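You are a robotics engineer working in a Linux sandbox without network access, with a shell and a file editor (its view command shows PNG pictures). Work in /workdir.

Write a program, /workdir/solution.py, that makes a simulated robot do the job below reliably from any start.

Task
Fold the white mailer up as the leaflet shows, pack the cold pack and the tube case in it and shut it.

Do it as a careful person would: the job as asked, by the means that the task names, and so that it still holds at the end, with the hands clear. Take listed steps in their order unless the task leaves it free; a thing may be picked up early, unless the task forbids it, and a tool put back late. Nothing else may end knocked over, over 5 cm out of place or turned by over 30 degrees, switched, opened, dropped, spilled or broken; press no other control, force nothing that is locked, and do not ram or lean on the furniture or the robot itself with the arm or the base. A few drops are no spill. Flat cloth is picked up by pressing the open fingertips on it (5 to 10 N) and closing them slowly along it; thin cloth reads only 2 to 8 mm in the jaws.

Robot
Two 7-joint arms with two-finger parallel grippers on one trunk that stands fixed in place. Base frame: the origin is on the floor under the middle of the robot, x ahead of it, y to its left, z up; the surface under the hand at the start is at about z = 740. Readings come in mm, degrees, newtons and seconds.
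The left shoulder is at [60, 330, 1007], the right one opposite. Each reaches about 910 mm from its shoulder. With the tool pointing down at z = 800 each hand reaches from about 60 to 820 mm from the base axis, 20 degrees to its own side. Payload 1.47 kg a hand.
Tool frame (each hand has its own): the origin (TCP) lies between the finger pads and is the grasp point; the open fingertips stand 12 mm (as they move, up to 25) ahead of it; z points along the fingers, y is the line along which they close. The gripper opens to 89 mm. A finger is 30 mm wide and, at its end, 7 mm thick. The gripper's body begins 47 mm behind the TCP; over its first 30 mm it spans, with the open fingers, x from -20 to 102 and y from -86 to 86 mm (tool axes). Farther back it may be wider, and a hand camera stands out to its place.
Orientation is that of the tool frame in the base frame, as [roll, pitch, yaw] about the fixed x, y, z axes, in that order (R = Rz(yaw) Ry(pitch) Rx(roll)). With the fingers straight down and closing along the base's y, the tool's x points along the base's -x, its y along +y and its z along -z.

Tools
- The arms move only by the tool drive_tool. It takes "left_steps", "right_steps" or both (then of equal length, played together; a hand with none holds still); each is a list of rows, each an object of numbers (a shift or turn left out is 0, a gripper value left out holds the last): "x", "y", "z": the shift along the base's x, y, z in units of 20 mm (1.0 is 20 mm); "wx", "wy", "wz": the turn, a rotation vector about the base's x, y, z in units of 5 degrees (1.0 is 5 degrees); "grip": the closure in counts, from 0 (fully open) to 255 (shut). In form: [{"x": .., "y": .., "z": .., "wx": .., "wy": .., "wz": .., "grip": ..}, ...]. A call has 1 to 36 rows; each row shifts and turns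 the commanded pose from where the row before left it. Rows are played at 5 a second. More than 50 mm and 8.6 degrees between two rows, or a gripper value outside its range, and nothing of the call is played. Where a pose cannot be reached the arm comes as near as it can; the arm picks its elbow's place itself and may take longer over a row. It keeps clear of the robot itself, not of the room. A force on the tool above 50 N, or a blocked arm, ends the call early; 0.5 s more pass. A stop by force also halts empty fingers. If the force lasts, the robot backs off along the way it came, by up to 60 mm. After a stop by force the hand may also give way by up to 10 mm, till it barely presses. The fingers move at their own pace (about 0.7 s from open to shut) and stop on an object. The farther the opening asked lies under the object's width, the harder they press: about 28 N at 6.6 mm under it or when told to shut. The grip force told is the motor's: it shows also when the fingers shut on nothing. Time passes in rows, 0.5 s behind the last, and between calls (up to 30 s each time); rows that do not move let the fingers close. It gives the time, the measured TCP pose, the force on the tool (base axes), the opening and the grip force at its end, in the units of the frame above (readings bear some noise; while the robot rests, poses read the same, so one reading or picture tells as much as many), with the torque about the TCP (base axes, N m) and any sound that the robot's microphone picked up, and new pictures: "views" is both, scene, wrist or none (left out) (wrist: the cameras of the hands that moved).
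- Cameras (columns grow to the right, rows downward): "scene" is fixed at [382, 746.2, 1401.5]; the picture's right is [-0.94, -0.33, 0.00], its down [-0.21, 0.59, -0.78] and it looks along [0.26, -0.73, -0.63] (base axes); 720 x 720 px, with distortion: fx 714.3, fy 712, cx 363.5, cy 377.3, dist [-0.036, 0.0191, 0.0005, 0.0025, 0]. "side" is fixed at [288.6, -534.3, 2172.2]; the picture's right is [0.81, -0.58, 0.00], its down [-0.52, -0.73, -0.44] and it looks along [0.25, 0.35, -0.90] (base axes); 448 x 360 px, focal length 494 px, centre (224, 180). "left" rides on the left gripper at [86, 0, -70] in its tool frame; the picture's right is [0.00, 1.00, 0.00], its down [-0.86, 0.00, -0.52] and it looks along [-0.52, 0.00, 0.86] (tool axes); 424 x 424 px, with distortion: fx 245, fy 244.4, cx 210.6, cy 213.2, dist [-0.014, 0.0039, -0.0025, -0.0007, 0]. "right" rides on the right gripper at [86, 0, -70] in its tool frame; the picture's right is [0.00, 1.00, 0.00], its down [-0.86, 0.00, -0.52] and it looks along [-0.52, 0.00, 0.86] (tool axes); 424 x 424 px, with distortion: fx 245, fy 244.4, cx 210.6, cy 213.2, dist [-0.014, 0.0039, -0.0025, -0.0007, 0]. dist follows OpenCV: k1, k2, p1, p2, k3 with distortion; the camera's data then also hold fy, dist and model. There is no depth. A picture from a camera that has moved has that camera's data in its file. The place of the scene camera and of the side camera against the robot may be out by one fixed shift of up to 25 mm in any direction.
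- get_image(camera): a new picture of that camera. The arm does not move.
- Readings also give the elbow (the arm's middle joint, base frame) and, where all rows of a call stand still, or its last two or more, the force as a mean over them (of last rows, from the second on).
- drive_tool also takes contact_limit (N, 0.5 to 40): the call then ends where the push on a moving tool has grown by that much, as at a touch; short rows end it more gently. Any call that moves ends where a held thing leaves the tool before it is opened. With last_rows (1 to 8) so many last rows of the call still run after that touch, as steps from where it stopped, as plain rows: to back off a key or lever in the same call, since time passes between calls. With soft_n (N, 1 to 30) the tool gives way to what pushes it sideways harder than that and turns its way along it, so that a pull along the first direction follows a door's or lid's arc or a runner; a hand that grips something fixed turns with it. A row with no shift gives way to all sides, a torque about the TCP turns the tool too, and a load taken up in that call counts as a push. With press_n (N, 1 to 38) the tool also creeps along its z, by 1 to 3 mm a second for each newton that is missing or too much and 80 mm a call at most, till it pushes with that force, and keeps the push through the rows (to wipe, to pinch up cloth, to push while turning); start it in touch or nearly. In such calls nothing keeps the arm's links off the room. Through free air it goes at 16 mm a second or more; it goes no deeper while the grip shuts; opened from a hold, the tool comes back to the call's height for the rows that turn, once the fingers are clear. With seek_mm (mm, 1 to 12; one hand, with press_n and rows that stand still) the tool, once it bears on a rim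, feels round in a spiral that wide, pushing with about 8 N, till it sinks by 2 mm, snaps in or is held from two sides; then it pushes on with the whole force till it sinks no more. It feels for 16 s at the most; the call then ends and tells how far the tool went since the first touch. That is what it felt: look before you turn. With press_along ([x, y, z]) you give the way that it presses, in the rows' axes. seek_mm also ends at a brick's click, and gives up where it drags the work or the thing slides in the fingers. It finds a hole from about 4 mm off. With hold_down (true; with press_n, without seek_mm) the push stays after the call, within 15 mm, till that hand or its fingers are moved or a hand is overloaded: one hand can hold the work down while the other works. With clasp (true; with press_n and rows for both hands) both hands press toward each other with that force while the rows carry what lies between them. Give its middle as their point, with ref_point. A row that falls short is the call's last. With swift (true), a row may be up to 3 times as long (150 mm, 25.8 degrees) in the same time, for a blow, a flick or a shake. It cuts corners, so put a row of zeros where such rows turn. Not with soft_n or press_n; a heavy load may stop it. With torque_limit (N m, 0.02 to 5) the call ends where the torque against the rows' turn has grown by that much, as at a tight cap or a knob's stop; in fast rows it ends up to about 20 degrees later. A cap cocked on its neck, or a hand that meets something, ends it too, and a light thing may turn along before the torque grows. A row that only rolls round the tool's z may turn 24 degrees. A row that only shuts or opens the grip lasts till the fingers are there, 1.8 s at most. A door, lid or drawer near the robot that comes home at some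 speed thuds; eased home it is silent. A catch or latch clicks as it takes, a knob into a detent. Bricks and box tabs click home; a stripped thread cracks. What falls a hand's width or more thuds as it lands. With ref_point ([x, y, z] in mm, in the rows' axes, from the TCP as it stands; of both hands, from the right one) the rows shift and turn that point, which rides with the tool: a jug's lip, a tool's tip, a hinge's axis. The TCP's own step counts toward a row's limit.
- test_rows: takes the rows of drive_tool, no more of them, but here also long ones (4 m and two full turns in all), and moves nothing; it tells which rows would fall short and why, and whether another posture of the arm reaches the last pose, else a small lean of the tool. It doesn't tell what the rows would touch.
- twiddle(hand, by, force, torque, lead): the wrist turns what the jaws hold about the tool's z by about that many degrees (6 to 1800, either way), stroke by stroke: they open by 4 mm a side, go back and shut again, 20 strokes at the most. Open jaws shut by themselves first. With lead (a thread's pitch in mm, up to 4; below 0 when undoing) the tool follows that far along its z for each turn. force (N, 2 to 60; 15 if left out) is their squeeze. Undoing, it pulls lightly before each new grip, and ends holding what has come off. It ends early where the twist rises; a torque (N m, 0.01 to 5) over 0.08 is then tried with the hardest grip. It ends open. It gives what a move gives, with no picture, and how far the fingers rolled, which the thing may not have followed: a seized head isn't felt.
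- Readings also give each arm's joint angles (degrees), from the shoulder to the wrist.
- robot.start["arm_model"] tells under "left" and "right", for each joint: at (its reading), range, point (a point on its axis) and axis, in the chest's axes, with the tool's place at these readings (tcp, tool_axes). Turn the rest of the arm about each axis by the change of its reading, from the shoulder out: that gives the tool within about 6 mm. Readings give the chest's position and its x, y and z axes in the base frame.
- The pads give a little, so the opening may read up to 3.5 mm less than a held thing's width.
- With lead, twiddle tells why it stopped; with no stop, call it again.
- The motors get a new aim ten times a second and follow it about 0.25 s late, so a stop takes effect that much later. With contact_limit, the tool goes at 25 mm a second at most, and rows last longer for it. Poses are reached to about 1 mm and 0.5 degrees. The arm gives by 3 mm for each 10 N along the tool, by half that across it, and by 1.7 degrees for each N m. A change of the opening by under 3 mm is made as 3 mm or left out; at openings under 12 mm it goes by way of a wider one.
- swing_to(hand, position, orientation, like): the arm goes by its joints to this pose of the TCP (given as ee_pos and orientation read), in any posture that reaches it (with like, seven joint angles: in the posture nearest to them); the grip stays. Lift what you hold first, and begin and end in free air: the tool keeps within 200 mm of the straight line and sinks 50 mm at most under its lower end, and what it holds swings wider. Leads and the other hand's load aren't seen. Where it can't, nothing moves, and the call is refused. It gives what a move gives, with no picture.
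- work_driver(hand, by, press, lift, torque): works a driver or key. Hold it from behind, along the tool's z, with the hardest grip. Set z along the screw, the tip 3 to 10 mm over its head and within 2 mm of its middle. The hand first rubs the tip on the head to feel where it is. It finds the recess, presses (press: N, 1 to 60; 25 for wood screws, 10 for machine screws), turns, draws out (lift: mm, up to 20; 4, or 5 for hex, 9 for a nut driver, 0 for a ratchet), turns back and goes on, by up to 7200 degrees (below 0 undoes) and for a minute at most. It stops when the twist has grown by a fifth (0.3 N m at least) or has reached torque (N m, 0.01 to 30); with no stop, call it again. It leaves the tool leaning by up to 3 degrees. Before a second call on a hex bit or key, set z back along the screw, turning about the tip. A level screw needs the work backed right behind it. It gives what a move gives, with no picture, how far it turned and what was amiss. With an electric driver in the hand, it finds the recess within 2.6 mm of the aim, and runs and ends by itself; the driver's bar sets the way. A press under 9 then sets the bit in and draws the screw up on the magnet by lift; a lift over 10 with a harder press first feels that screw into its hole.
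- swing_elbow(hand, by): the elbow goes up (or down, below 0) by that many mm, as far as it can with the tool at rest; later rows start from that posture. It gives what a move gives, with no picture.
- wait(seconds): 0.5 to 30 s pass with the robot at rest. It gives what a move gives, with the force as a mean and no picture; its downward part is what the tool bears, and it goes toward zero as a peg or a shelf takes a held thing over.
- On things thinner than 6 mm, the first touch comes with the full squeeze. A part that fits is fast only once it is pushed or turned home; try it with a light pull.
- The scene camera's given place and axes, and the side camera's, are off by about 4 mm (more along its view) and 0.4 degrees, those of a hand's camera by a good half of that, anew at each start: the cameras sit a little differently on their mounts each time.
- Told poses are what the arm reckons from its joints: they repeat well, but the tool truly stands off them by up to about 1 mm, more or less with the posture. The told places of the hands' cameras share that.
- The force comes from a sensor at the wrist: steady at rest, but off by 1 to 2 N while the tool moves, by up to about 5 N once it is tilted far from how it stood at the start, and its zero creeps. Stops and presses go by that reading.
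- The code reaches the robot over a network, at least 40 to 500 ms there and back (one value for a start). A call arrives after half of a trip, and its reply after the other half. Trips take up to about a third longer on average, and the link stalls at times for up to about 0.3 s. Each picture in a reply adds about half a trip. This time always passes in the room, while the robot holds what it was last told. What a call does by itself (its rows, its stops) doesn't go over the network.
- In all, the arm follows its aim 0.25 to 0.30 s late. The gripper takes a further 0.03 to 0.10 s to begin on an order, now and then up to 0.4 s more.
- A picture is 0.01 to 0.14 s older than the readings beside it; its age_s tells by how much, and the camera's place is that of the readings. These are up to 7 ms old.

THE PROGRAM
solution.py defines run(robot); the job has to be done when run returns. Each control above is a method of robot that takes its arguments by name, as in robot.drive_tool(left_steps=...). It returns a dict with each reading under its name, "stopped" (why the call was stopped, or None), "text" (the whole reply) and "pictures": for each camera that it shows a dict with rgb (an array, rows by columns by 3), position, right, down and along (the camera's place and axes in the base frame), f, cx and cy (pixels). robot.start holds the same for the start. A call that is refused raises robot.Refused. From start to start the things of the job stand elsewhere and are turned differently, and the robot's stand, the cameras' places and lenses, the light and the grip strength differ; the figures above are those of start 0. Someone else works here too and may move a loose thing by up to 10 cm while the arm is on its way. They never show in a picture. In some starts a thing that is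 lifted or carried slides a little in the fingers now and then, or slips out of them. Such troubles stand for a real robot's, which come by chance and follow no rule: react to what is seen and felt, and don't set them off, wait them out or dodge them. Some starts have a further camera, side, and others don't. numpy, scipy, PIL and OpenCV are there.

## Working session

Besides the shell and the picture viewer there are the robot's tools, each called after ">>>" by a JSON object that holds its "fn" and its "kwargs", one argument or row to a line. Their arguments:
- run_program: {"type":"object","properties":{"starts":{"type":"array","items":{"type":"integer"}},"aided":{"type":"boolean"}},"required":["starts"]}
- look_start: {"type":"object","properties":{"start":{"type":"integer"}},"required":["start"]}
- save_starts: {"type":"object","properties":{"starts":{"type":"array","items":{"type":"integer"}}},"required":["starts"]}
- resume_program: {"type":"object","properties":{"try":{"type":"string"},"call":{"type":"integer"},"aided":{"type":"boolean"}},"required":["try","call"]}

Start 0 reads:
time_s: 0.0
left_ee_pos: [436.6, 153.7, 1048.8]
left_orientation: [-180.0, 0.0, 180.0]
left_ft_force: [0.0, 0.0, 0.0]
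left_moment: [0.0, 0.0, 0.0]
left_grip_width: 88.8
left_grasp_force: 0.0
left_joint angles: [40.2, -12.7, -13.5, 116.5, -3.0, 75.8, -152.2]
left_elbow: [57.1, 348.9, 1303.8]
right_ee_pos: [448.5, -669.4, 1015.8]
right_orientation: [-180.0, -0.1, 179.9]
right_ft_force: [0.0, 0.0, 0.0]
right_moment: [0.0, 0.0, 0.0]
right_grip_width: 88.8
right_grasp_force: 0.1
right_joint angles: [-38.1, 7.5, -3.3, 99.9, 0.4, 72.7, 138.6]
right_elbow: [129.2, -388.1, 1291.1]
chest position: [0.0, 0.0, 1007.1]
chest axes: [[1.0, 0.0004, 0.0], [-0.0004, 1.0, 0.0], [0.0, 0.0, 1.0]]
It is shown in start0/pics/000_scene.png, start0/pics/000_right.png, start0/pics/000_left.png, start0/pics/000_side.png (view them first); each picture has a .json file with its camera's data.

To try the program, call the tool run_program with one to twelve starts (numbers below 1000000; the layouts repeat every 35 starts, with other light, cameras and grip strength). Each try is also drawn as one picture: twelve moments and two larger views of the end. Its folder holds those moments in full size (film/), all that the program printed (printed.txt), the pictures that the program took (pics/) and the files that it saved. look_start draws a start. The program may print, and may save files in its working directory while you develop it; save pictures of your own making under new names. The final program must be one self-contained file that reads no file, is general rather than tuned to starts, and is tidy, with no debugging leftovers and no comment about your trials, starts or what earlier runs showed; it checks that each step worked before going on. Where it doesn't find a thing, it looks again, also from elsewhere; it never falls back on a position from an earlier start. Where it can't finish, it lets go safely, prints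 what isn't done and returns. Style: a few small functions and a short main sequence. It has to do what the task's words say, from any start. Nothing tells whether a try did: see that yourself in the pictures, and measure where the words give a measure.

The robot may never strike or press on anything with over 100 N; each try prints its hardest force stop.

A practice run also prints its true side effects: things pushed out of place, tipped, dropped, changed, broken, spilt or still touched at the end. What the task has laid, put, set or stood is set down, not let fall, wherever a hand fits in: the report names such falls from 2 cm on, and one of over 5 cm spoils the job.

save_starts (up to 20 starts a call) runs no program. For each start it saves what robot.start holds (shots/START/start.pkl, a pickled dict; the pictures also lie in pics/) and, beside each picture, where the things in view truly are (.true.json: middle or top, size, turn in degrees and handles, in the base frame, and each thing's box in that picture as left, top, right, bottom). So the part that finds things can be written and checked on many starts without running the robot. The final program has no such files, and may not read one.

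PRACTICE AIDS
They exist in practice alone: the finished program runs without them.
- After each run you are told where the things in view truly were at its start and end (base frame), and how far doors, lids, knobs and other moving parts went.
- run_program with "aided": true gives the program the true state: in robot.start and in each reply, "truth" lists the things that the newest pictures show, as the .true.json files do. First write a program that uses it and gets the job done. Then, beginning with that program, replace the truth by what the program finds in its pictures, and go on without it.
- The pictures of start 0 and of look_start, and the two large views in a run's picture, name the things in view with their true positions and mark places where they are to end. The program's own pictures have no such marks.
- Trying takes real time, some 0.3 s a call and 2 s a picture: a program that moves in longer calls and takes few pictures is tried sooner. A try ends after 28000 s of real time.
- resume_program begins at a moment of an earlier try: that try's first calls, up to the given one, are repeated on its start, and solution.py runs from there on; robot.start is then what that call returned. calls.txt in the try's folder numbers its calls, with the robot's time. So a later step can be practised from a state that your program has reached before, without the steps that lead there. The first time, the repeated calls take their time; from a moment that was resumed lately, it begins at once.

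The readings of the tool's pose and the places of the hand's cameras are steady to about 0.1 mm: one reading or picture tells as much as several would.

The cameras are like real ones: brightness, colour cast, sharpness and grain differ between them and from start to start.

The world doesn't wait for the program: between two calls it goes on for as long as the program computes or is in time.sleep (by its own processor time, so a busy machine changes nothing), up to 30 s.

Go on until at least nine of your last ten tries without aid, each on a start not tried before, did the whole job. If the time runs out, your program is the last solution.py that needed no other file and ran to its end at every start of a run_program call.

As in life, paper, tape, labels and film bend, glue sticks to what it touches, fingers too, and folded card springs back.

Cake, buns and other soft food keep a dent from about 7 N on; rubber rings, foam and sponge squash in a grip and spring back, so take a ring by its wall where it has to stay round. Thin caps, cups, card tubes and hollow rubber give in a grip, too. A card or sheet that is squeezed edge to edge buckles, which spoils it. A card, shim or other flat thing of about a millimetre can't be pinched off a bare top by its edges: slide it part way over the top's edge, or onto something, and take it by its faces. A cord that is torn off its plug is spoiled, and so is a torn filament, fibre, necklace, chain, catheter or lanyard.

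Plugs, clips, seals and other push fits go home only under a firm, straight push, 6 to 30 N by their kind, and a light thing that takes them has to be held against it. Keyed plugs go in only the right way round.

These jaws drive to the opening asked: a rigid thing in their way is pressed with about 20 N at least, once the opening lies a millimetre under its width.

```bash
cd /workdir; ls -laR . | head -50; cat start0/pics/*.json; nproc; python3 -c "import cv2, numpy, scipy; print(cv2.__version__, numpy.__version__, scipy.__version__)"
```

```text
.:
total 16
drwxr-xr-x  4 agent agent 4096 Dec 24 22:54 .
drwxr-xr-x 22 root  root  4096 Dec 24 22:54 ..
drwxr-xr-x  2 agent agent 4096 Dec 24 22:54 pics
drwxr-xr-x  3 agent agent 4096 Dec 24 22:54 start0

./pics:
total 8
drwxr-xr-x 2 agent agent 4096 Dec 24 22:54 .
drwxr-xr-x 4 agent agent 4096 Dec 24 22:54 ..

./start0:
total 12
drwxr-xr-x 3 agent agent 4096 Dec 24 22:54 .
drwxr-xr-x 4 agent agent 4096 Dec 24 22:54 ..
drwxr-xr-x 2 agent agent 4096 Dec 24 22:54 pics

./start0/pics:
total 1316
drwxr-xr-x 2 agent agent   4096 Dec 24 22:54 .
drwxr-xr-x 3 agent agent   4096 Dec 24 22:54 ..
-rw-r--r-- 1 agent agent    272 Jan  1  1970 000_left.json
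-rw-r--r-- 1 agent agent 226753 Jan  1  1970 000_left.png
-rw-r--r-- 1 agent agent    268 Jan  1  1970 000_right.json
-rw-r--r-- 1 agent agent 224219 Jan  1  1970 000_right.png
-rw-r--r-- 1 agent agent    274 Jan  1  1970 000_scene.json
-rw-r--r-- 1 agent agent 605097 Jan  1  1970 000_scene.png
-rw-r--r-- 1 agent agent    195 Jan  1  1970 000_side.json
-rw-r--r-- 1 agent agent 258837 Jan  1  1970 000_side.png
{"position": [350.1, 154.2, 1118.2], "right": [-0.0025, 1.0, 0.0006], "down": [0.8558, 0.0019, 0.5174], "along": [0.5174, 0.0019, -0.8558], "f": 245.0, "cx": 210.6, "cy": 213.2, "fy": 244.4, "dist": [-0.014, 0.0039, -0.0025, -0.0007, 0], "model": "radial", "age_s": 0.092}{"position": [363.3, -669.8, 1085.7], "right": [0.0004, 1.0, 0.0014], "down": [0.856, -0.001, 0.517], "along": [0.517, 0.0009, -0.856], "f": 245.0, "cx": 210.6, "cy": 213.2, "fy": 244.4, "dist": [-0.014, 0.0039, -0.0025, -0.0007, 0], "model": "radial", "age_s": 0.084}{"position": [382.0, 746.2, 1401.5], "right": [-0.9427, -0.3335, 0.0], "down": [-0.2092, 0.5915, -0.7787], "along": [0.2597, -0.7341, -0.6274], "f": 714.3, "cx": 363.5, "cy": 377.3, "fy": 712.0, "dist": [-0.036, 0.0191, 0.0005, 0.0025, 0], "model": "radial", "age_s": 0.117}{"position": [288.6, -534.3, 2172.2], "right": [0.8141, -0.5807, 0.0], "down": [-0.5226, -0.7327, -0.436], "along": [0.2532, 0.355, -0.8999], "f": 494.5, "cx": 224.0, "cy": 180.0, "age_s": 0.096}2
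4.12.0 2.3.5 1.16.1
```

View /workdir/start0/pics/000_scene.png

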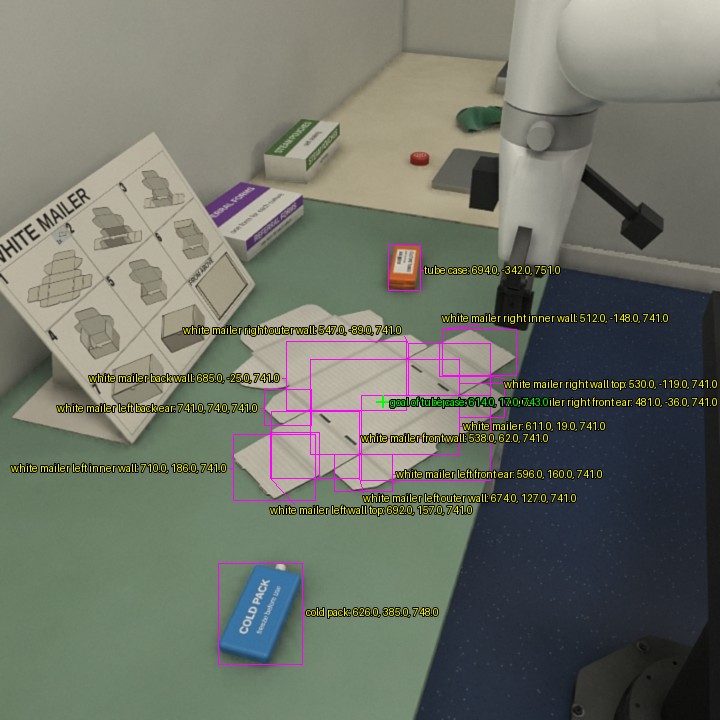

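View /workdir/start0/pics/000_right.png

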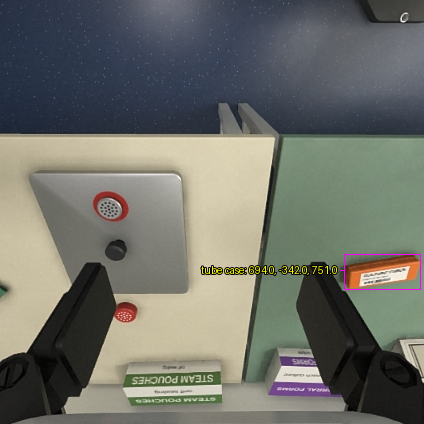

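View /workdir/start0/pics/000_left.png

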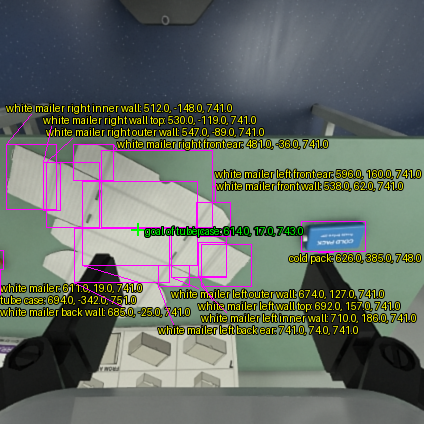

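View /workdir/start0/pics/000_side.png

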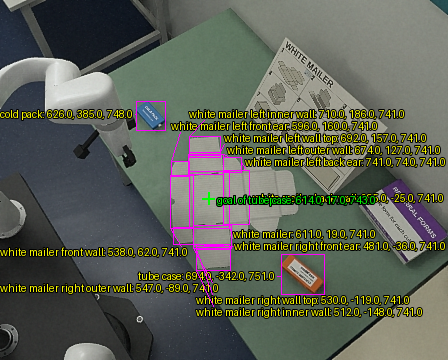

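>>> {"fn": "save_starts", "kwargs": {
  "starts": [0,1,2,3,4,5,6,7,8,9,10,11,12,13,14,15,16,17,18,19]
}}

```text
shots/0: start.pkl, pics/000_scene.true.json, pics/000_right.true.json, pics/000_left.true.json, pics/000_side.true.json
shots/1: start.pkl, pics/000_scene.true.json, pics/000_right.true.json, pics/000_left.true.json, pics/000_side.true.json
shots/2: start.pkl, pics/000_scene.true.json, pics/000_right.true.json, pics/000_left.true.json, pics/000_side.true.json
shots/3: start.pkl, pics/000_scene.true.json, pics/000_right.true.json, pics/000_left.true.json, pics/000_side.true.json
shots/4: start.pkl, pics/000_scene.true.json, pics/000_right.true.json, pics/000_left.true.json, pics/000_side.true.json
shots/5: start.pkl, pics/000_scene.true.json, pics/000_right.true.json, pics/000_left.true.json, pics/000_side.true.json
shots/6: start.pkl, pics/000_scene.true.json, pics/000_right.true.json, pics/000_left.true.json, pics/000_side.true.json
shots/7: start.pkl, pics/000_scene.true.json, pics/000_right.true.json, pics/000_left.true.json, pics/000_side.true.json
shots/8: start.pkl, pics/000_scene.true.json, pics/000_right.true.json, pics/000_left.true.json, pics/000_side.true.json
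shots/9: start.pkl, pics/000_scene.true.json, pics/000_right.true.json, pics/000_left.true.json, pics/000_side.true.json
shots/10: start.pkl, pics/000_scene.true.json, pics/000_right.true.json, pics/000_left.true.json, pics/000_side.true.json
shots/11: start.pkl, pics/000_scene.true.json, pics/000_right.true.json, pics/000_left.true.json, pics/000_side.true.json
shots/12: start.pkl, pics/000_scene.true.json, pics/000_right.true.json, pics/000_left.true.json, pics/000_side.true.json
shots/13: start.pkl, pics/000_scene.true.json, pics/000_right.true.json, pics/000_left.true.json, pics/000_side.true.json
shots/14: start.pkl, pics/000_scene.true.json, pics/000_right.true.json, pics/000_left.true.json, pics/000_side.true.json
shots/15: start.pkl, pics/000_scene.true.json, pics/000_right.true.json, pics/000_left.true.json, pics/000_side.true.json
shots/16: start.pkl, pics/000_scene.true.json, pics/000_right.true.json, pics/000_left.true.json, pics/000_side.true.json
shots/17: start.pkl, pics/000_scene.true.json, pics/000_right.true.json, pics/000_left.true.json, pics/000_side.true.json
shots/18: start.pkl, pics/000_scene.true.json, pics/000_right.true.json, pics/000_left.true.json, pics/000_side.true.json
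shots/19: start.pkl, pics/000_scene.true.json, pics/000_right.true.json, pics/000_left.true.json, pics/000_side.true.json
```

>>> {"fn": "save_starts", "kwargs": {
  "starts": [20,21,22,23,24,25,26,27,28,29,30,31,32,33,34]
}}

```text
shots/20: start.pkl, pics/000_scene.true.json, pics/000_right.true.json, pics/000_left.true.json, pics/000_side.true.json
shots/21: start.pkl, pics/000_scene.true.json, pics/000_right.true.json, pics/000_left.true.json, pics/000_side.true.json
shots/22: start.pkl, pics/000_scene.true.json, pics/000_right.true.json, pics/000_left.true.json, pics/000_side.true.json
shots/23: start.pkl, pics/000_scene.true.json, pics/000_right.true.json, pics/000_left.true.json, pics/000_side.true.json
shots/24: start.pkl, pics/000_scene.true.json, pics/000_right.true.json, pics/000_left.true.json, pics/000_side.true.json
shots/25: start.pkl, pics/000_scene.true.json, pics/000_right.true.json, pics/000_left.true.json, pics/000_side.true.json
shots/26: start.pkl, pics/000_scene.true.json, pics/000_right.true.json, pics/000_left.true.json, pics/000_side.true.json
shots/27: start.pkl, pics/000_scene.true.json, pics/000_right.true.json, pics/000_left.true.json, pics/000_side.true.json
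shots/28: start.pkl, pics/000_scene.true.json, pics/000_right.true.json, pics/000_left.true.json, pics/000_side.true.json
shots/29: start.pkl, pics/000_scene.true.json, pics/000_right.true.json, pics/000_left.true.json, pics/000_side.true.json
shots/30: start.pkl, pics/000_scene.true.json, pics/000_right.true.json, pics/000_left.true.json, pics/000_side.true.json
shots/31: start.pkl, pics/000_scene.true.json, pics/000_right.true.json, pics/000_left.true.json, pics/000_side.true.json
shots/32: start.pkl, pics/000_scene.true.json, pics/000_right.true.json, pics/000_left.true.json, pics/000_side.true.json
shots/33: start.pkl, pics/000_scene.true.json, pics/000_right.true.json, pics/000_left.true.json, pics/000_side.true.json
shots/34: start.pkl, pics/000_scene.true.json, pics/000_right.true.json, pics/000_left.true.json, pics/000_side.true.json
```

```bash
cd /workdir; ls -R shots/0; cat shots/0/pics/000_scene.true.json; python3 -c "
import pickle
d=pickle.load(open('shots/0/start.pkl','rb'))
for k,v in d.items():
    if k!='pictures': print(k, v)
for k,v in d['pictures'].items(): print(k, {a:(b if a!='rgb' else b.shape) for a,b in v.items()})
"
```

```text
shots/0:
pics
start.pkl

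shots/0/pics:
000_left.json
000_left.png
000_left.true.json
000_right.json
000_right.png
000_right.true.json
000_scene.json
000_scene.png
000_scene.true.json
000_side.json
000_side.png
000_side.true.json
{"time_s": 0.0, "things": [{"name": "white mailer", "centre": [611.0, 19.0, 741.0], "size": [186.0, 108.0, 3.0], "yaw": -121.0, "tilt": 0, "foot_top_z": [740.0, 743.0], "box": [310, 359, 459, 454]}, {"name": "cold pack", "centre": [626.0, 385.0, 748.0], "size": [111.0, 55.0, 17.0], "yaw": -86.0, "tilt": 0, "foot_top_z": [740.0, 757.0], "box": [218, 563, 302, 664]}, {"name": "white mailer inside", "top": [614.0, 17.0, 743.0], "size": [142.0, 81.0], "yaw": -121.0}, {"name": "tube case", "centre": [694.0, -342.0, 751.0], "size": [125.0, 48.0, 22.0], "yaw": 102.0, "tilt": 0, "foot_top_z": [740.0, 762.0], "box": [388, 245, 420, 290]}, {"name": "white mailer front wall", "centre": [538.0, 62.0, 741.0], "moves": "turns", "axis": [0.51, 0.86, 0.0], "pivot": [564.0, 46.0, 741.0], "now": 0.0, "shut_open": [90.0, 0.0], "box": [361, 395, 490, 480]}, {"name": "white mailer left front ear", "centre": [596.0, 160.0, 741.0], "handles": [[609.0, 173.0, 741.0]], "moves": "turns", "axis": [0.86, -0.51, 0.0], "pivot": [582.0, 140.0, 741.0], "now": -0.0, "shut_open": [90.0, 0.0], "box": [334, 454, 392, 491]}, {"name": "white mailer right front ear", "centre": [481.0, -36.0, 741.0], "handles": [[475.0, -54.0, 741.0]], "moves": "turns", "axis": [-0.86, 0.51, 0.0], "pivot": [491.0, -15.0, 741.0], "now": -0.0, "shut_open": [90.0, 0.0], "box": [459, 383, 504, 417]}, {"name": "white mailer left outer wall", "centre": [674.0, 127.0, 741.0], "moves": "turns", "axis": [0.86, -0.51, 0.0], "pivot": [658.0, 99.0, 741.0], "now": -0.0, "shut_open": [90.0, 0.0], "box": [271, 411, 359, 478]}, {"name": "white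 mailer left wall top", "centre": [692.0, 157.0, 741.0], "moves": "turns", "axis": [0.86, -0.51, 0.0], "pivot": [690.0, 153.0, 741.0], "now": 0.0, "shut_open": [90.0, 0.0], "box": [270, 432, 319, 478]}, {"name": "white mailer right outer wall", "centre": [547.0, -89.0, 741.0], "moves": "turns", "axis": [-0.86, 0.51, 0.0], "pivot": [563.0, -61.0, 741.0], "now": -0.0, "shut_open": [90.0, 0.0], "box": [408, 343, 490, 395]}, {"name": "white mailer left inner wall", "centre": [710.0, 186.0, 741.0], "handles": [[721.0, 206.0, 741.0]], "moves": "turns", "axis": [0.86, -0.51, 0.0], "pivot": [694.0, 159.0, 741.0], "now": 0.0, "shut_open": [90.0, 0.0], "box": [233, 434, 315, 500]}, {"name": "white mailer right wall top", "centre": [530.0, -119.0, 741.0], "moves": "turns", "axis": [-0.86, 0.51, 0.0], "pivot": [531.0, -116.0, 741.0], "now": 0.0, "shut_open": [90.0, 0.0], "box": [439, 343, 490, 376]}, {"name": "white mailer back wall", "centre": [685.0, -25.0, 741.0], "moves": "turns", "axis": [-0.51, -0.86, 0.0], "pivot": [657.0, -9.0, 741.0], "now": -0.0, "shut_open": [90.0, 0.0], "box": [286, 341, 406, 410]}, {"name": "white mailer right inner wall", "centre": [512.0, -148.0, 741.0], "handles": [[500.0, -168.0, 741.0]], "moves": "turns", "axis": [-0.86, 0.51, 0.0], "pivot": [528.0, -122.0, 741.0], "now": 0.0, "shut_open": [90.0, 0.0], "box": [442, 329, 516, 375]}, {"name": "white mailer left back ear", "centre": [741.0, 74.0, 741.0], "handles": [[747.0, 92.0, 741.0]], "moves": "turns", "axis": [0.86, -0.51, 0.0], "pivot": [731.0, 52.0, 741.0], "now": 0.0, "shut_open": [90.0, 0.0], "box": [264, 389, 311, 425]}]}stopped None
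text time_s: 0.0
left_ee_pos: [436.6, 153.7, 1048.8]
left_orientation: [-180.0, 0.0, 180.0]
left_ft_force: [0.0, 0.0, 0.0]
left_moment: [0.0, 0.0, 0.0]
left_grip_width: 88.8
left_grasp_force: 0.0
left_joint angles: [40.2, -12.7, -13.5, 116.5, -3.0, 75.8, -152.2]
left_elbow: [57.1, 348.9, 1303.8]
right_ee_pos: [448.5, -669.4, 1015.8]
right_orientation: [-180.0, -0.1, 179.9]
right_ft_force: [0.0, 0.0, 0.0]
right_moment: [0.0, 0.0, 0.0]
right_grip_width: 88.8
right_grasp_force: 0.1
right_joint angles: [-38.1, 7.5, -3.3, 99.9, 0.4, 72.7, 138.6]
right_elbow: [129.2, -388.1, 1291.1]
chest position: [0.0, 0.0, 1007.1]
chest axes: [[1.0, 0.0004, 0.0], [-0.0004, 1.0, 0.0], [0.0, 0.0, 1.0]]
time_s 0.0
left_ee_pos [436.6, 153.7, 1048.8]
left_orientation [-180.0, 0.0, 180.0]
left_ft_force [0.0, 0.0, 0.0]
left_moment [0.0, 0.0, 0.0]
left_grip_width 88.8
left_grasp_force 0.0
left_joint angles [40.2, -12.7, -13.5, 116.5, -3.0, 75.8, -152.2]
left_elbow [57.1, 348.9, 1303.8]
right_ee_pos [448.5, -669.4, 1015.8]
right_orientation [-180.0, -0.1, 179.9]
right_ft_force [0.0, 0.0, 0.0]
right_moment [0.0, 0.0, 0.0]
right_grip_width 88.8
right_grasp_force 0.1
right_joint angles [-38.1, 7.5, -3.3, 99.9, 0.4, 72.7, 138.6]
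right_elbow [129.2, -388.1, 1291.1]
chest position [0.0, 0.0, 1007.1]
chest axes [[1.0, 0.0004, 0.0], [-0.0004, 1.0, 0.0], [0.0, 0.0, 1.0]]
arm_model {'left': {'at': [40.18, -12.71, -13.48, 116.54, -3.04, 75.85, -152.24], 'range': [[-175.0, 175.0], [-116.0, 118.0], [-175.0, 175.0], [-3.0, 181.0], [-175.0, 175.0], [-95.0, 178.0], [-175.0, 175.0]], 'point': [[60.0, 330.0, 0.0], [60.0, 330.0, 0.0], [10.7, 371.6, 285.8], [56.7, 348.8, 297.1], [369.2, 189.0, 288.4], [369.2, 189.0, 288.4], [436.5, 153.6, 191.4]], 'axis': [[0.0, 0.0, -1.0], [0.6452, 0.764, 0.0], [0.1681, -0.142, -0.9755], [0.4537, 0.8897, -0.0513], [-0.8581, 0.4516, 0.2445], [0.4658, 0.8849, 0.0001], [-0.0001, -0.0001, 1.0]], 'slides': [False, False, False, False, False, False, False], 'tcp': [436.5, 153.6, 41.6], 'tool_axes': [[-1.0, 0.0, -0.0001], [0.0, 1.0, 0.0001], [0.0001, 0.0001, -1.0]]}, 'right': {'at': [-38.07, 7.48, -3.34, 99.87, 0.45, 72.73, 138.65], 'range': [[-175.0, 175.0], [-116.0, 118.0], [-175.0, 175.0], [-3.0, 181.0], [-175.0, 175.0], [-95.0, 178.0], [-175.0, 175.0]], 'point': [[60.0, -330.0, 0.0], [60.0, -330.0, 0.0], [90.0, -353.5, 290.5], [129.0, -388.0, 283.7], [391.5, -619.5, 255.6], [391.5, -619.5, 255.6], [448.4, -669.8, 158.5]], 'axis': [[0.0, 0.0, 1.0], [0.6166, 0.7873, 0.0], [0.1025, -0.0802, 0.9915], [0.661, 0.7503, -0.0076], [0.7147, -0.6327, -0.298], [0.6628, 0.7488, -0.0002], [-0.001, 0.0007, -1.0]], 'slides': [False, False, False, False, False, False, False], 'tcp': [448.2, -669.7, 8.7], 'tool_axes': [[-1.0, 0.0028, 0.001], [0.0028, 1.0, 0.0007], [-0.001, 0.0007, -1.0]]}}
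scene {'position': array([ 382. ,  746.2, 1401.5]), 'right': array([-0.9427, -0.3335,  0.    ]), 'down': array([-0.2092,  0.5915, -0.7787]), 'along': array([ 0.2597, -0.7341, -0.6274]), 'f': 714.3, 'cx': 363.5, 'cy': 377.3, 'fy': 712.0, 'dist': array([-0.036 ,  0.0191,  0.0005,  0.0025,  0.    ]), 'model': 'radial', 'age_s': 0.117, 'rgb': (720, 720, 3)}
right {'position': array([ 363.3, -669.8, 1085.7]), 'right': array([4.0e-04, 1.0e+00, 1.4e-03]), 'down': array([ 0.856, -0.001,  0.517]), 'along': array([ 0.517 ,  0.0009, -0.856 ]), 'f': 245.0, 'cx': 210.6, 'cy': 213.2, 'fy': 244.4, 'dist': array([-0.014 ,  0.0039, -0.0025, -0.0007,  0.    ]), 'model': 'radial', 'age_s': 0.084, 'rgb': (424, 424, 3)}
left {'position': array([ 350.1,  154.2, 1118.2]), 'right': array([-2.5e-03,  1.0e+00,  6.0e-04]), 'down': array([0.8558, 0.0019, 0.5174]), 'along': array([ 0.5174,  0.0019, -0.8558]), 'f': 245.0, 'cx': 210.6, 'cy': 213.2, 'fy': 244.4, 'dist': array([-0.014 ,  0.0039, -0.0025, -0.0007,  0.    ]), 'model': 'radial', 'age_s': 0.092, 'rgb': (424, 424, 3)}
side {'position': array([ 288.6, -534.3, 2172.2]), 'right': array([ 0.8141, -0.5807,  0.    ]), 'down': array([-0.5226, -0.7327, -0.436 ]), 'along': array([ 0.2532,  0.355 , -0.8999]), 'f': 494.5, 'cx': 224.0, 'cy': 180.0, 'age_s': 0.096, 'rgb': (360, 448, 3)}
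```

```bash
cd /workdir; mkdir -p w; cat > w/summ.py <<'E'
import pickle, json, glob
for s in range(35):
    d=pickle.load(open(f'shots/{s}/start.pkl','rb'))
    T={}
    for f in glob.glob(f'shots/{s}/pics/*.true.json'):
        for t in json.load(open(f))['things']: T[t['name']]=t
    m=T['white mailer']
    print(s, list(d['pictures']), 'M',m['centre'],m['size'],m['yaw'],'| C',T['cold pack']['centre'],T['cold pack']['size'],T['cold pack']['yaw'],'| T',T['tube case']['centre'],T['tube case']['size'],T['tube case']['yaw'], d['left_ee_pos'],d['right_ee_pos'], d['chest position'])
    if s==0: print(list(T))
    extra=[n for n in T if not n.startswith('white mailer') and n not in('cold pack','tube case')]
    if extra: print(extra)
E
python3 w/summ.py
python3 -c "
from PIL import Image
import pickle
ims=[Image.fromarray(pickle.load(open(f'shots/{s}/start.pkl','rb'))['pictures']['scene']['rgb']).resize((480,480)) for s in range(12)]
W=Image.new('RGB',(480*4,480*3))
for i,im in enumerate(ims): W.paste(im,(480*(i%4),480*(i//4)))
W.save('w/m.png')
im=Image.fromarray(pickle.load(open(f'shots/0/start.pkl','rb'))['pictures']['scene']['rgb'])
im.crop((0,120,540,520)).resize((1620,1200),Image.LANCZOS).save('w/a.png')
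"
```

```text
0 ['scene', 'right', 'left', 'side'] M [611.0, 19.0, 741.0] [186.0, 108.0, 3.0] -121.0 | C [626.0, 385.0, 748.0] [111.0, 55.0, 17.0] -86.0 | T [694.0, -342.0, 751.0] [125.0, 48.0, 22.0] 102.0 [436.6, 153.7, 1048.8] [448.5, -669.4, 1015.8] [0.0, 0.0, 1007.1]
['white mailer', 'cold pack', 'white mailer inside', 'tube case', 'white mailer front wall', 'white mailer left front ear', 'white mailer right front ear', 'white mailer left outer wall', 'white mailer left wall top', 'white mailer right outer wall', 'white mailer left inner wall', 'white mailer right wall top', 'white mailer back wall', 'white mailer right inner wall', 'white mailer left back ear']
1 ['scene', 'right', 'left', 'side'] M [579.0, 51.0, 741.0] [186.0, 108.0, 3.0] -106.0 | C [712.0, 316.0, 748.0] [111.0, 55.0, 17.0] -44.0 | T [606.0, -307.0, 751.0] [125.0, 48.0, 22.0] -138.0 [401.9, 229.2, 1053.3] [447.4, -116.5, 981.7] [-0.2, -0.0, 1006.8]
2 ['scene', 'right', 'left', 'side'] M [548.0, -116.0, 741.0] [186.0, 108.0, 3.0] 146.0 | C [652.0, 297.0, 748.0] [111.0, 55.0, 17.0] -84.0 | T [652.0, -489.0, 751.0] [125.0, 48.0, 22.0] -12.0 [458.9, 58.8, 992.1] [299.6, -650.6, 1057.3] [-0.1, 0.0, 1006.9]
3 ['scene', 'right', 'left', 'side'] M [531.0, 42.0, 741.0] [186.0, 108.0, 3.0] -79.0 | C [663.0, 307.0, 748.0] [111.0, 55.0, 17.0] -65.0 | T [711.0, -303.0, 751.0] [125.0, 48.0, 22.0] -125.0 [340.1, 616.2, 1038.0] [453.2, -664.7, 1021.8] [0.0, 0.1, 1006.9]
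4 ['scene', 'right', 'left', 'side'] M [406.0, -47.0, 741.0] [186.0, 108.0, 3.0] -76.0 | C [601.0, 326.0, 748.0] [111.0, 55.0, 17.0] 172.0 | T [483.0, -349.0, 751.0] [125.0, 48.0, 22.0] -6.0 [381.2, 89.9, 1071.1] [392.5, -244.4, 1052.7] [0.1, -0.0, 1007.0]
5 ['scene', 'right', 'left', 'side'] M [650.0, 33.0, 741.0] [186.0, 108.0, 3.0] 43.0 | C [618.0, 392.0, 748.0] [111.0, 55.0, 17.0] -128.0 | T [654.0, -267.0, 751.0] [125.0, 48.0, 22.0] -60.0 [424.8, 183.4, 1062.0] [462.1, -654.0, 1005.4] [0.0, 0.0, 1006.9]
6 ['scene', 'right', 'left', 'side'] M [684.0, -31.0, 741.0] [186.0, 108.0, 3.0] 70.0 | C [783.0, 398.0, 748.0] [111.0, 55.0, 17.0] -28.0 | T [761.0, -389.0, 751.0] [125.0, 48.0, 22.0] -24.0 [445.5, 673.3, 1013.9] [346.8, -609.6, 1033.0] [-0.0, 0.1, 1006.9]
7 ['scene', 'right', 'left', 'side'] M [562.0, 83.0, 741.0] [186.0, 108.0, 3.0] -76.0 | C [565.0, 458.0, 748.0] [111.0, 55.0, 17.0] -33.0 | T [501.0, -209.0, 751.0] [125.0, 48.0, 22.0] -155.0 [461.9, 268.3, 977.2] [379.4, -95.5, 1058.4] [-0.1, -0.1, 1007.0]
8 ['scene', 'right', 'left', 'side'] M [583.0, -54.0, 741.0] [186.0, 108.0, 3.0] 85.0 | C [612.0, 337.0, 748.0] [111.0, 55.0, 17.0] -103.0 | T [522.0, -424.0, 751.0] [125.0, 48.0, 22.0] -34.0 [429.8, 172.8, 1065.0] [394.6, -242.0, 1082.6] [-0.1, -0.0, 1007.1]
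9 ['scene', 'right', 'left', 'side'] M [547.0, 40.0, 741.0] [186.0, 108.0, 3.0] -167.0 | C [568.0, 473.0, 748.0] [111.0, 55.0, 17.0] 62.0 | T [490.0, -265.0, 751.0] [125.0, 48.0, 22.0] -57.0 [456.1, 276.0, 1052.6] [432.6, -163.9, 1075.2] [-0.1, -0.1, 1007.0]
10 ['scene', 'right', 'left', 'side'] M [595.0, -65.0, 741.0] [186.0, 108.0, 3.0] -15.0 | C [500.0, 402.0, 748.0] [111.0, 55.0, 17.0] 35.0 | T [563.0, -236.0, 751.0] [125.0, 48.0, 22.0] 158.0 [417.6, 198.2, 1040.7] [489.0, -243.0, 973.9] [0.1, -0.1, 1007.0]
11 ['scene', 'right', 'left', 'side'] M [609.0, -3.0, 741.0] [186.0, 108.0, 3.0] 128.0 | C [677.0, 482.0, 748.0] [111.0, 55.0, 17.0] -105.0 | T [716.0, -322.0, 751.0] [125.0, 48.0, 22.0] -71.0 [466.9, 210.7, 987.7] [453.9, -663.8, 983.5] [-0.1, 0.0, 1007.1]
12 ['scene', 'right', 'left', 'side'] M [679.0, 142.0, 741.0] [186.0, 108.0, 3.0] 47.0 | C [628.0, 465.0, 748.0] [111.0, 55.0, 17.0] -71.0 | T [647.0, -162.0, 751.0] [125.0, 48.0, 22.0] -98.0 [390.4, 249.8, 1081.6] [504.9, -591.9, 976.6] [0.1, 0.1, 1006.8]
13 ['scene', 'right', 'left', 'side'] M [672.0, 162.0, 741.0] [186.0, 108.0, 3.0] 73.0 | C [608.0, 381.0, 748.0] [111.0, 55.0, 17.0] -117.0 | T [581.0, -244.0, 751.0] [125.0, 48.0, 22.0] 96.0 [295.2, 654.4, 1082.2] [445.8, -123.7, 1054.2] [0.1, 0.1, 1006.9]
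14 ['scene', 'right', 'left', 'side'] M [544.0, 140.0, 741.0] [186.0, 108.0, 3.0] -49.0 | C [458.0, 399.0, 748.0] [111.0, 55.0, 17.0] -68.0 | T [620.0, -237.0, 751.0] [125.0, 48.0, 22.0] 170.0 [454.8, 381.6, 991.1] [388.4, -49.7, 1077.8] [0.1, -0.0, 1007.0]
15 ['scene', 'right', 'left', 'side'] M [551.0, 55.0, 741.0] [186.0, 108.0, 3.0] -73.0 | C [526.0, 420.0, 748.0] [111.0, 55.0, 17.0] 115.0 | T [595.0, -252.0, 751.0] [125.0, 48.0, 22.0] -88.0 [441.5, 245.1, 1013.1] [523.1, -162.0, 971.6] [-0.1, 0.0, 1007.2]
16 ['scene', 'right', 'left', 'side'] M [596.0, 60.0, 741.0] [186.0, 108.0, 3.0] -57.0 | C [667.0, 372.0, 748.0] [111.0, 55.0, 17.0] 65.0 | T [564.0, -367.0, 751.0] [125.0, 48.0, 22.0] 56.0 [466.8, 290.2, 1004.0] [429.4, -171.6, 1067.5] [0.0, 0.2, 1007.2]
17 ['scene', 'right', 'left', 'side'] M [589.0, 20.0, 741.0] [186.0, 108.0, 3.0] -102.0 | C [727.0, 368.0, 748.0] [111.0, 55.0, 17.0] 61.0 | T [561.0, -279.0, 751.0] [125.0, 48.0, 22.0] 98.0 [339.5, 616.6, 1045.4] [377.2, -105.0, 1070.6] [-0.1, -0.2, 1007.0]
18 ['scene', 'right', 'left', 'side'] M [506.0, -104.0, 741.0] [186.0, 108.0, 3.0] -45.0 | C [507.0, 259.0, 748.0] [111.0, 55.0, 17.0] -35.0 | T [466.0, -376.0, 751.0] [125.0, 48.0, 22.0] -128.0 [451.7, 100.7, 994.3] [396.2, -238.5, 1051.4] [-0.2, 0.1, 1007.0]
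19 ['scene', 'right', 'left', 'side'] M [504.0, 97.0, 741.0] [186.0, 108.0, 3.0] -50.0 | C [362.0, 359.0, 748.0] [111.0, 55.0, 17.0] -74.0 | T [615.0, -329.0, 751.0] [125.0, 48.0, 22.0] -96.0 [420.0, 300.9, 1009.0] [377.6, -102.1, 1072.3] [0.1, -0.0, 1007.0]
20 ['scene', 'right', 'left', 'side'] M [555.0, -69.0, 741.0] [186.0, 108.0, 3.0] -6.0 | C [691.0, 354.0, 748.0] [111.0, 55.0, 17.0] 69.0 | T [467.0, -400.0, 751.0] [125.0, 48.0, 22.0] 37.0 [439.7, 144.5, 998.5] [416.1, -201.2, 1039.3] [-0.2, -0.2, 1007.0]
21 ['scene', 'right', 'left', 'side'] M [659.0, -95.0, 741.0] [186.0, 108.0, 3.0] 123.0 | C [669.0, 359.0, 748.0] [111.0, 55.0, 17.0] 60.0 | T [573.0, -491.0, 751.0] [125.0, 48.0, 22.0] 174.0 [443.1, 133.4, 1047.0] [472.2, -343.2, 1064.3] [-0.1, 0.2, 1007.0]
22 ['scene', 'right', 'left', 'side'] M [523.0, 208.0, 741.0] [186.0, 108.0, 3.0] 130.0 | C [442.0, 457.0, 748.0] [111.0, 55.0, 17.0] 105.0 | T [444.0, -191.0, 751.0] [125.0, 48.0, 22.0] 165.0 [445.8, 461.1, 1055.8] [389.5, -40.0, 1075.2] [0.1, -0.0, 1007.1]
23 ['scene', 'right', 'left', 'side'] M [529.0, -8.0, 741.0] [186.0, 108.0, 3.0] 134.0 | C [667.0, 195.0, 748.0] [111.0, 55.0, 17.0] -101.0 | T [565.0, -421.0, 751.0] [125.0, 48.0, 22.0] 111.0 [570.2, 230.5, 974.8] [467.5, -309.6, 993.8] [0.0, 0.1, 1006.8]
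24 ['scene', 'right', 'left', 'side'] M [636.0, 158.0, 741.0] [186.0, 108.0, 3.0] 29.0 | C [725.0, 523.0, 748.0] [111.0, 55.0, 17.0] -80.0 | T [652.0, -31.0, 751.0] [125.0, 48.0, 22.0] 180.0 [263.2, 675.3, 1059.1] [501.8, -6.4, 1072.1] [-0.1, 0.2, 1007.1]
25 ['scene', 'right', 'left', 'side'] M [489.0, -24.0, 741.0] [186.0, 108.0, 3.0] -71.0 | C [685.0, 270.0, 748.0] [111.0, 55.0, 17.0] -31.0 | T [474.0, -330.0, 751.0] [125.0, 48.0, 22.0] -124.0 [435.9, 156.4, 1040.3] [423.4, -186.9, 1057.6] [0.1, -0.0, 1006.9]
26 ['scene', 'right', 'left', 'side'] M [477.0, 80.0, 741.0] [186.0, 108.0, 3.0] -105.0 | C [631.0, 398.0, 748.0] [111.0, 55.0, 17.0] -144.0 | T [458.0, -292.0, 751.0] [125.0, 48.0, 22.0] -69.0 [552.0, 333.2, 974.7] [450.0, -108.5, 998.2] [0.0, 0.1, 1007.0]
27 ['scene', 'right', 'left', 'side'] M [475.0, 49.0, 741.0] [186.0, 108.0, 3.0] 173.0 | C [650.0, 315.0, 748.0] [111.0, 55.0, 17.0] 96.0 | T [575.0, -377.0, 751.0] [125.0, 48.0, 22.0] 68.0 [424.9, 183.6, 1036.4] [439.3, -145.7, 1026.3] [0.1, -0.1, 1006.9]
28 ['scene', 'right', 'left', 'side'] M [430.0, -35.0, 741.0] [186.0, 108.0, 3.0] -122.0 | C [400.0, 400.0, 748.0] [111.0, 55.0, 17.0] -160.0 | T [521.0, -292.0, 751.0] [125.0, 48.0, 22.0] -6.0 [424.4, 184.8, 1028.0] [490.9, -207.1, 976.2] [0.1, -0.0, 1007.0]
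29 ['scene', 'right', 'left', 'side'] M [575.0, 196.0, 741.0] [186.0, 108.0, 3.0] 66.0 | C [645.0, 515.0, 748.0] [111.0, 55.0, 17.0] 141.0 | T [715.0, -132.0, 751.0] [125.0, 48.0, 22.0] -104.0 [412.7, 338.5, 1042.6] [421.3, -502.5, 1052.9] [-0.0, -0.1, 1007.0]
30 ['scene', 'right', 'left', 'side'] M [569.0, 94.0, 741.0] [186.0, 108.0, 3.0] -95.0 | C [680.0, 385.0, 748.0] [111.0, 55.0, 17.0] -93.0 | T [726.0, -149.0, 751.0] [125.0, 48.0, 22.0] -37.0 [303.9, 647.6, 1076.2] [490.1, -614.7, 1018.0] [-0.1, 0.1, 1007.0]
31 ['scene', 'right', 'left', 'side'] M [491.0, -47.0, 741.0] [186.0, 108.0, 3.0] -65.0 | C [507.0, 357.0, 748.0] [111.0, 55.0, 17.0] 13.0 | T [513.0, -368.0, 751.0] [125.0, 48.0, 22.0] -113.0 [447.9, 115.5, 1048.3] [425.0, -182.2, 1081.5] [0.0, 0.1, 1007.0]
32 ['scene', 'right', 'left', 'side'] M [637.0, -25.0, 741.0] [186.0, 108.0, 3.0] 145.0 | C [731.0, 421.0, 748.0] [111.0, 55.0, 17.0] -67.0 | T [776.0, -334.0, 751.0] [125.0, 48.0, 22.0] 155.0 [527.0, 201.5, 976.8] [354.3, -601.8, 1027.4] [-0.1, 0.2, 1007.0]
33 ['scene', 'right', 'left', 'side'] M [512.0, 25.0, 741.0] [186.0, 108.0, 3.0] -114.0 | C [600.0, 400.0, 748.0] [111.0, 55.0, 17.0] -18.0 | T [730.0, -301.0, 751.0] [125.0, 48.0, 22.0] 87.0 [399.2, 233.4, 1056.6] [458.8, -658.1, 1035.3] [0.1, 0.1, 1007.3]
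34 ['scene', 'right', 'left', 'side'] M [598.0, 111.0, 741.0] [186.0, 108.0, 3.0] 145.0 | C [593.0, 363.0, 748.0] [111.0, 55.0, 17.0] 100.0 | T [451.0, -317.0, 751.0] [125.0, 48.0, 22.0] 132.0 [470.3, 334.2, 1022.0] [437.3, -151.5, 997.7] [0.0, 0.0, 1007.1]
```

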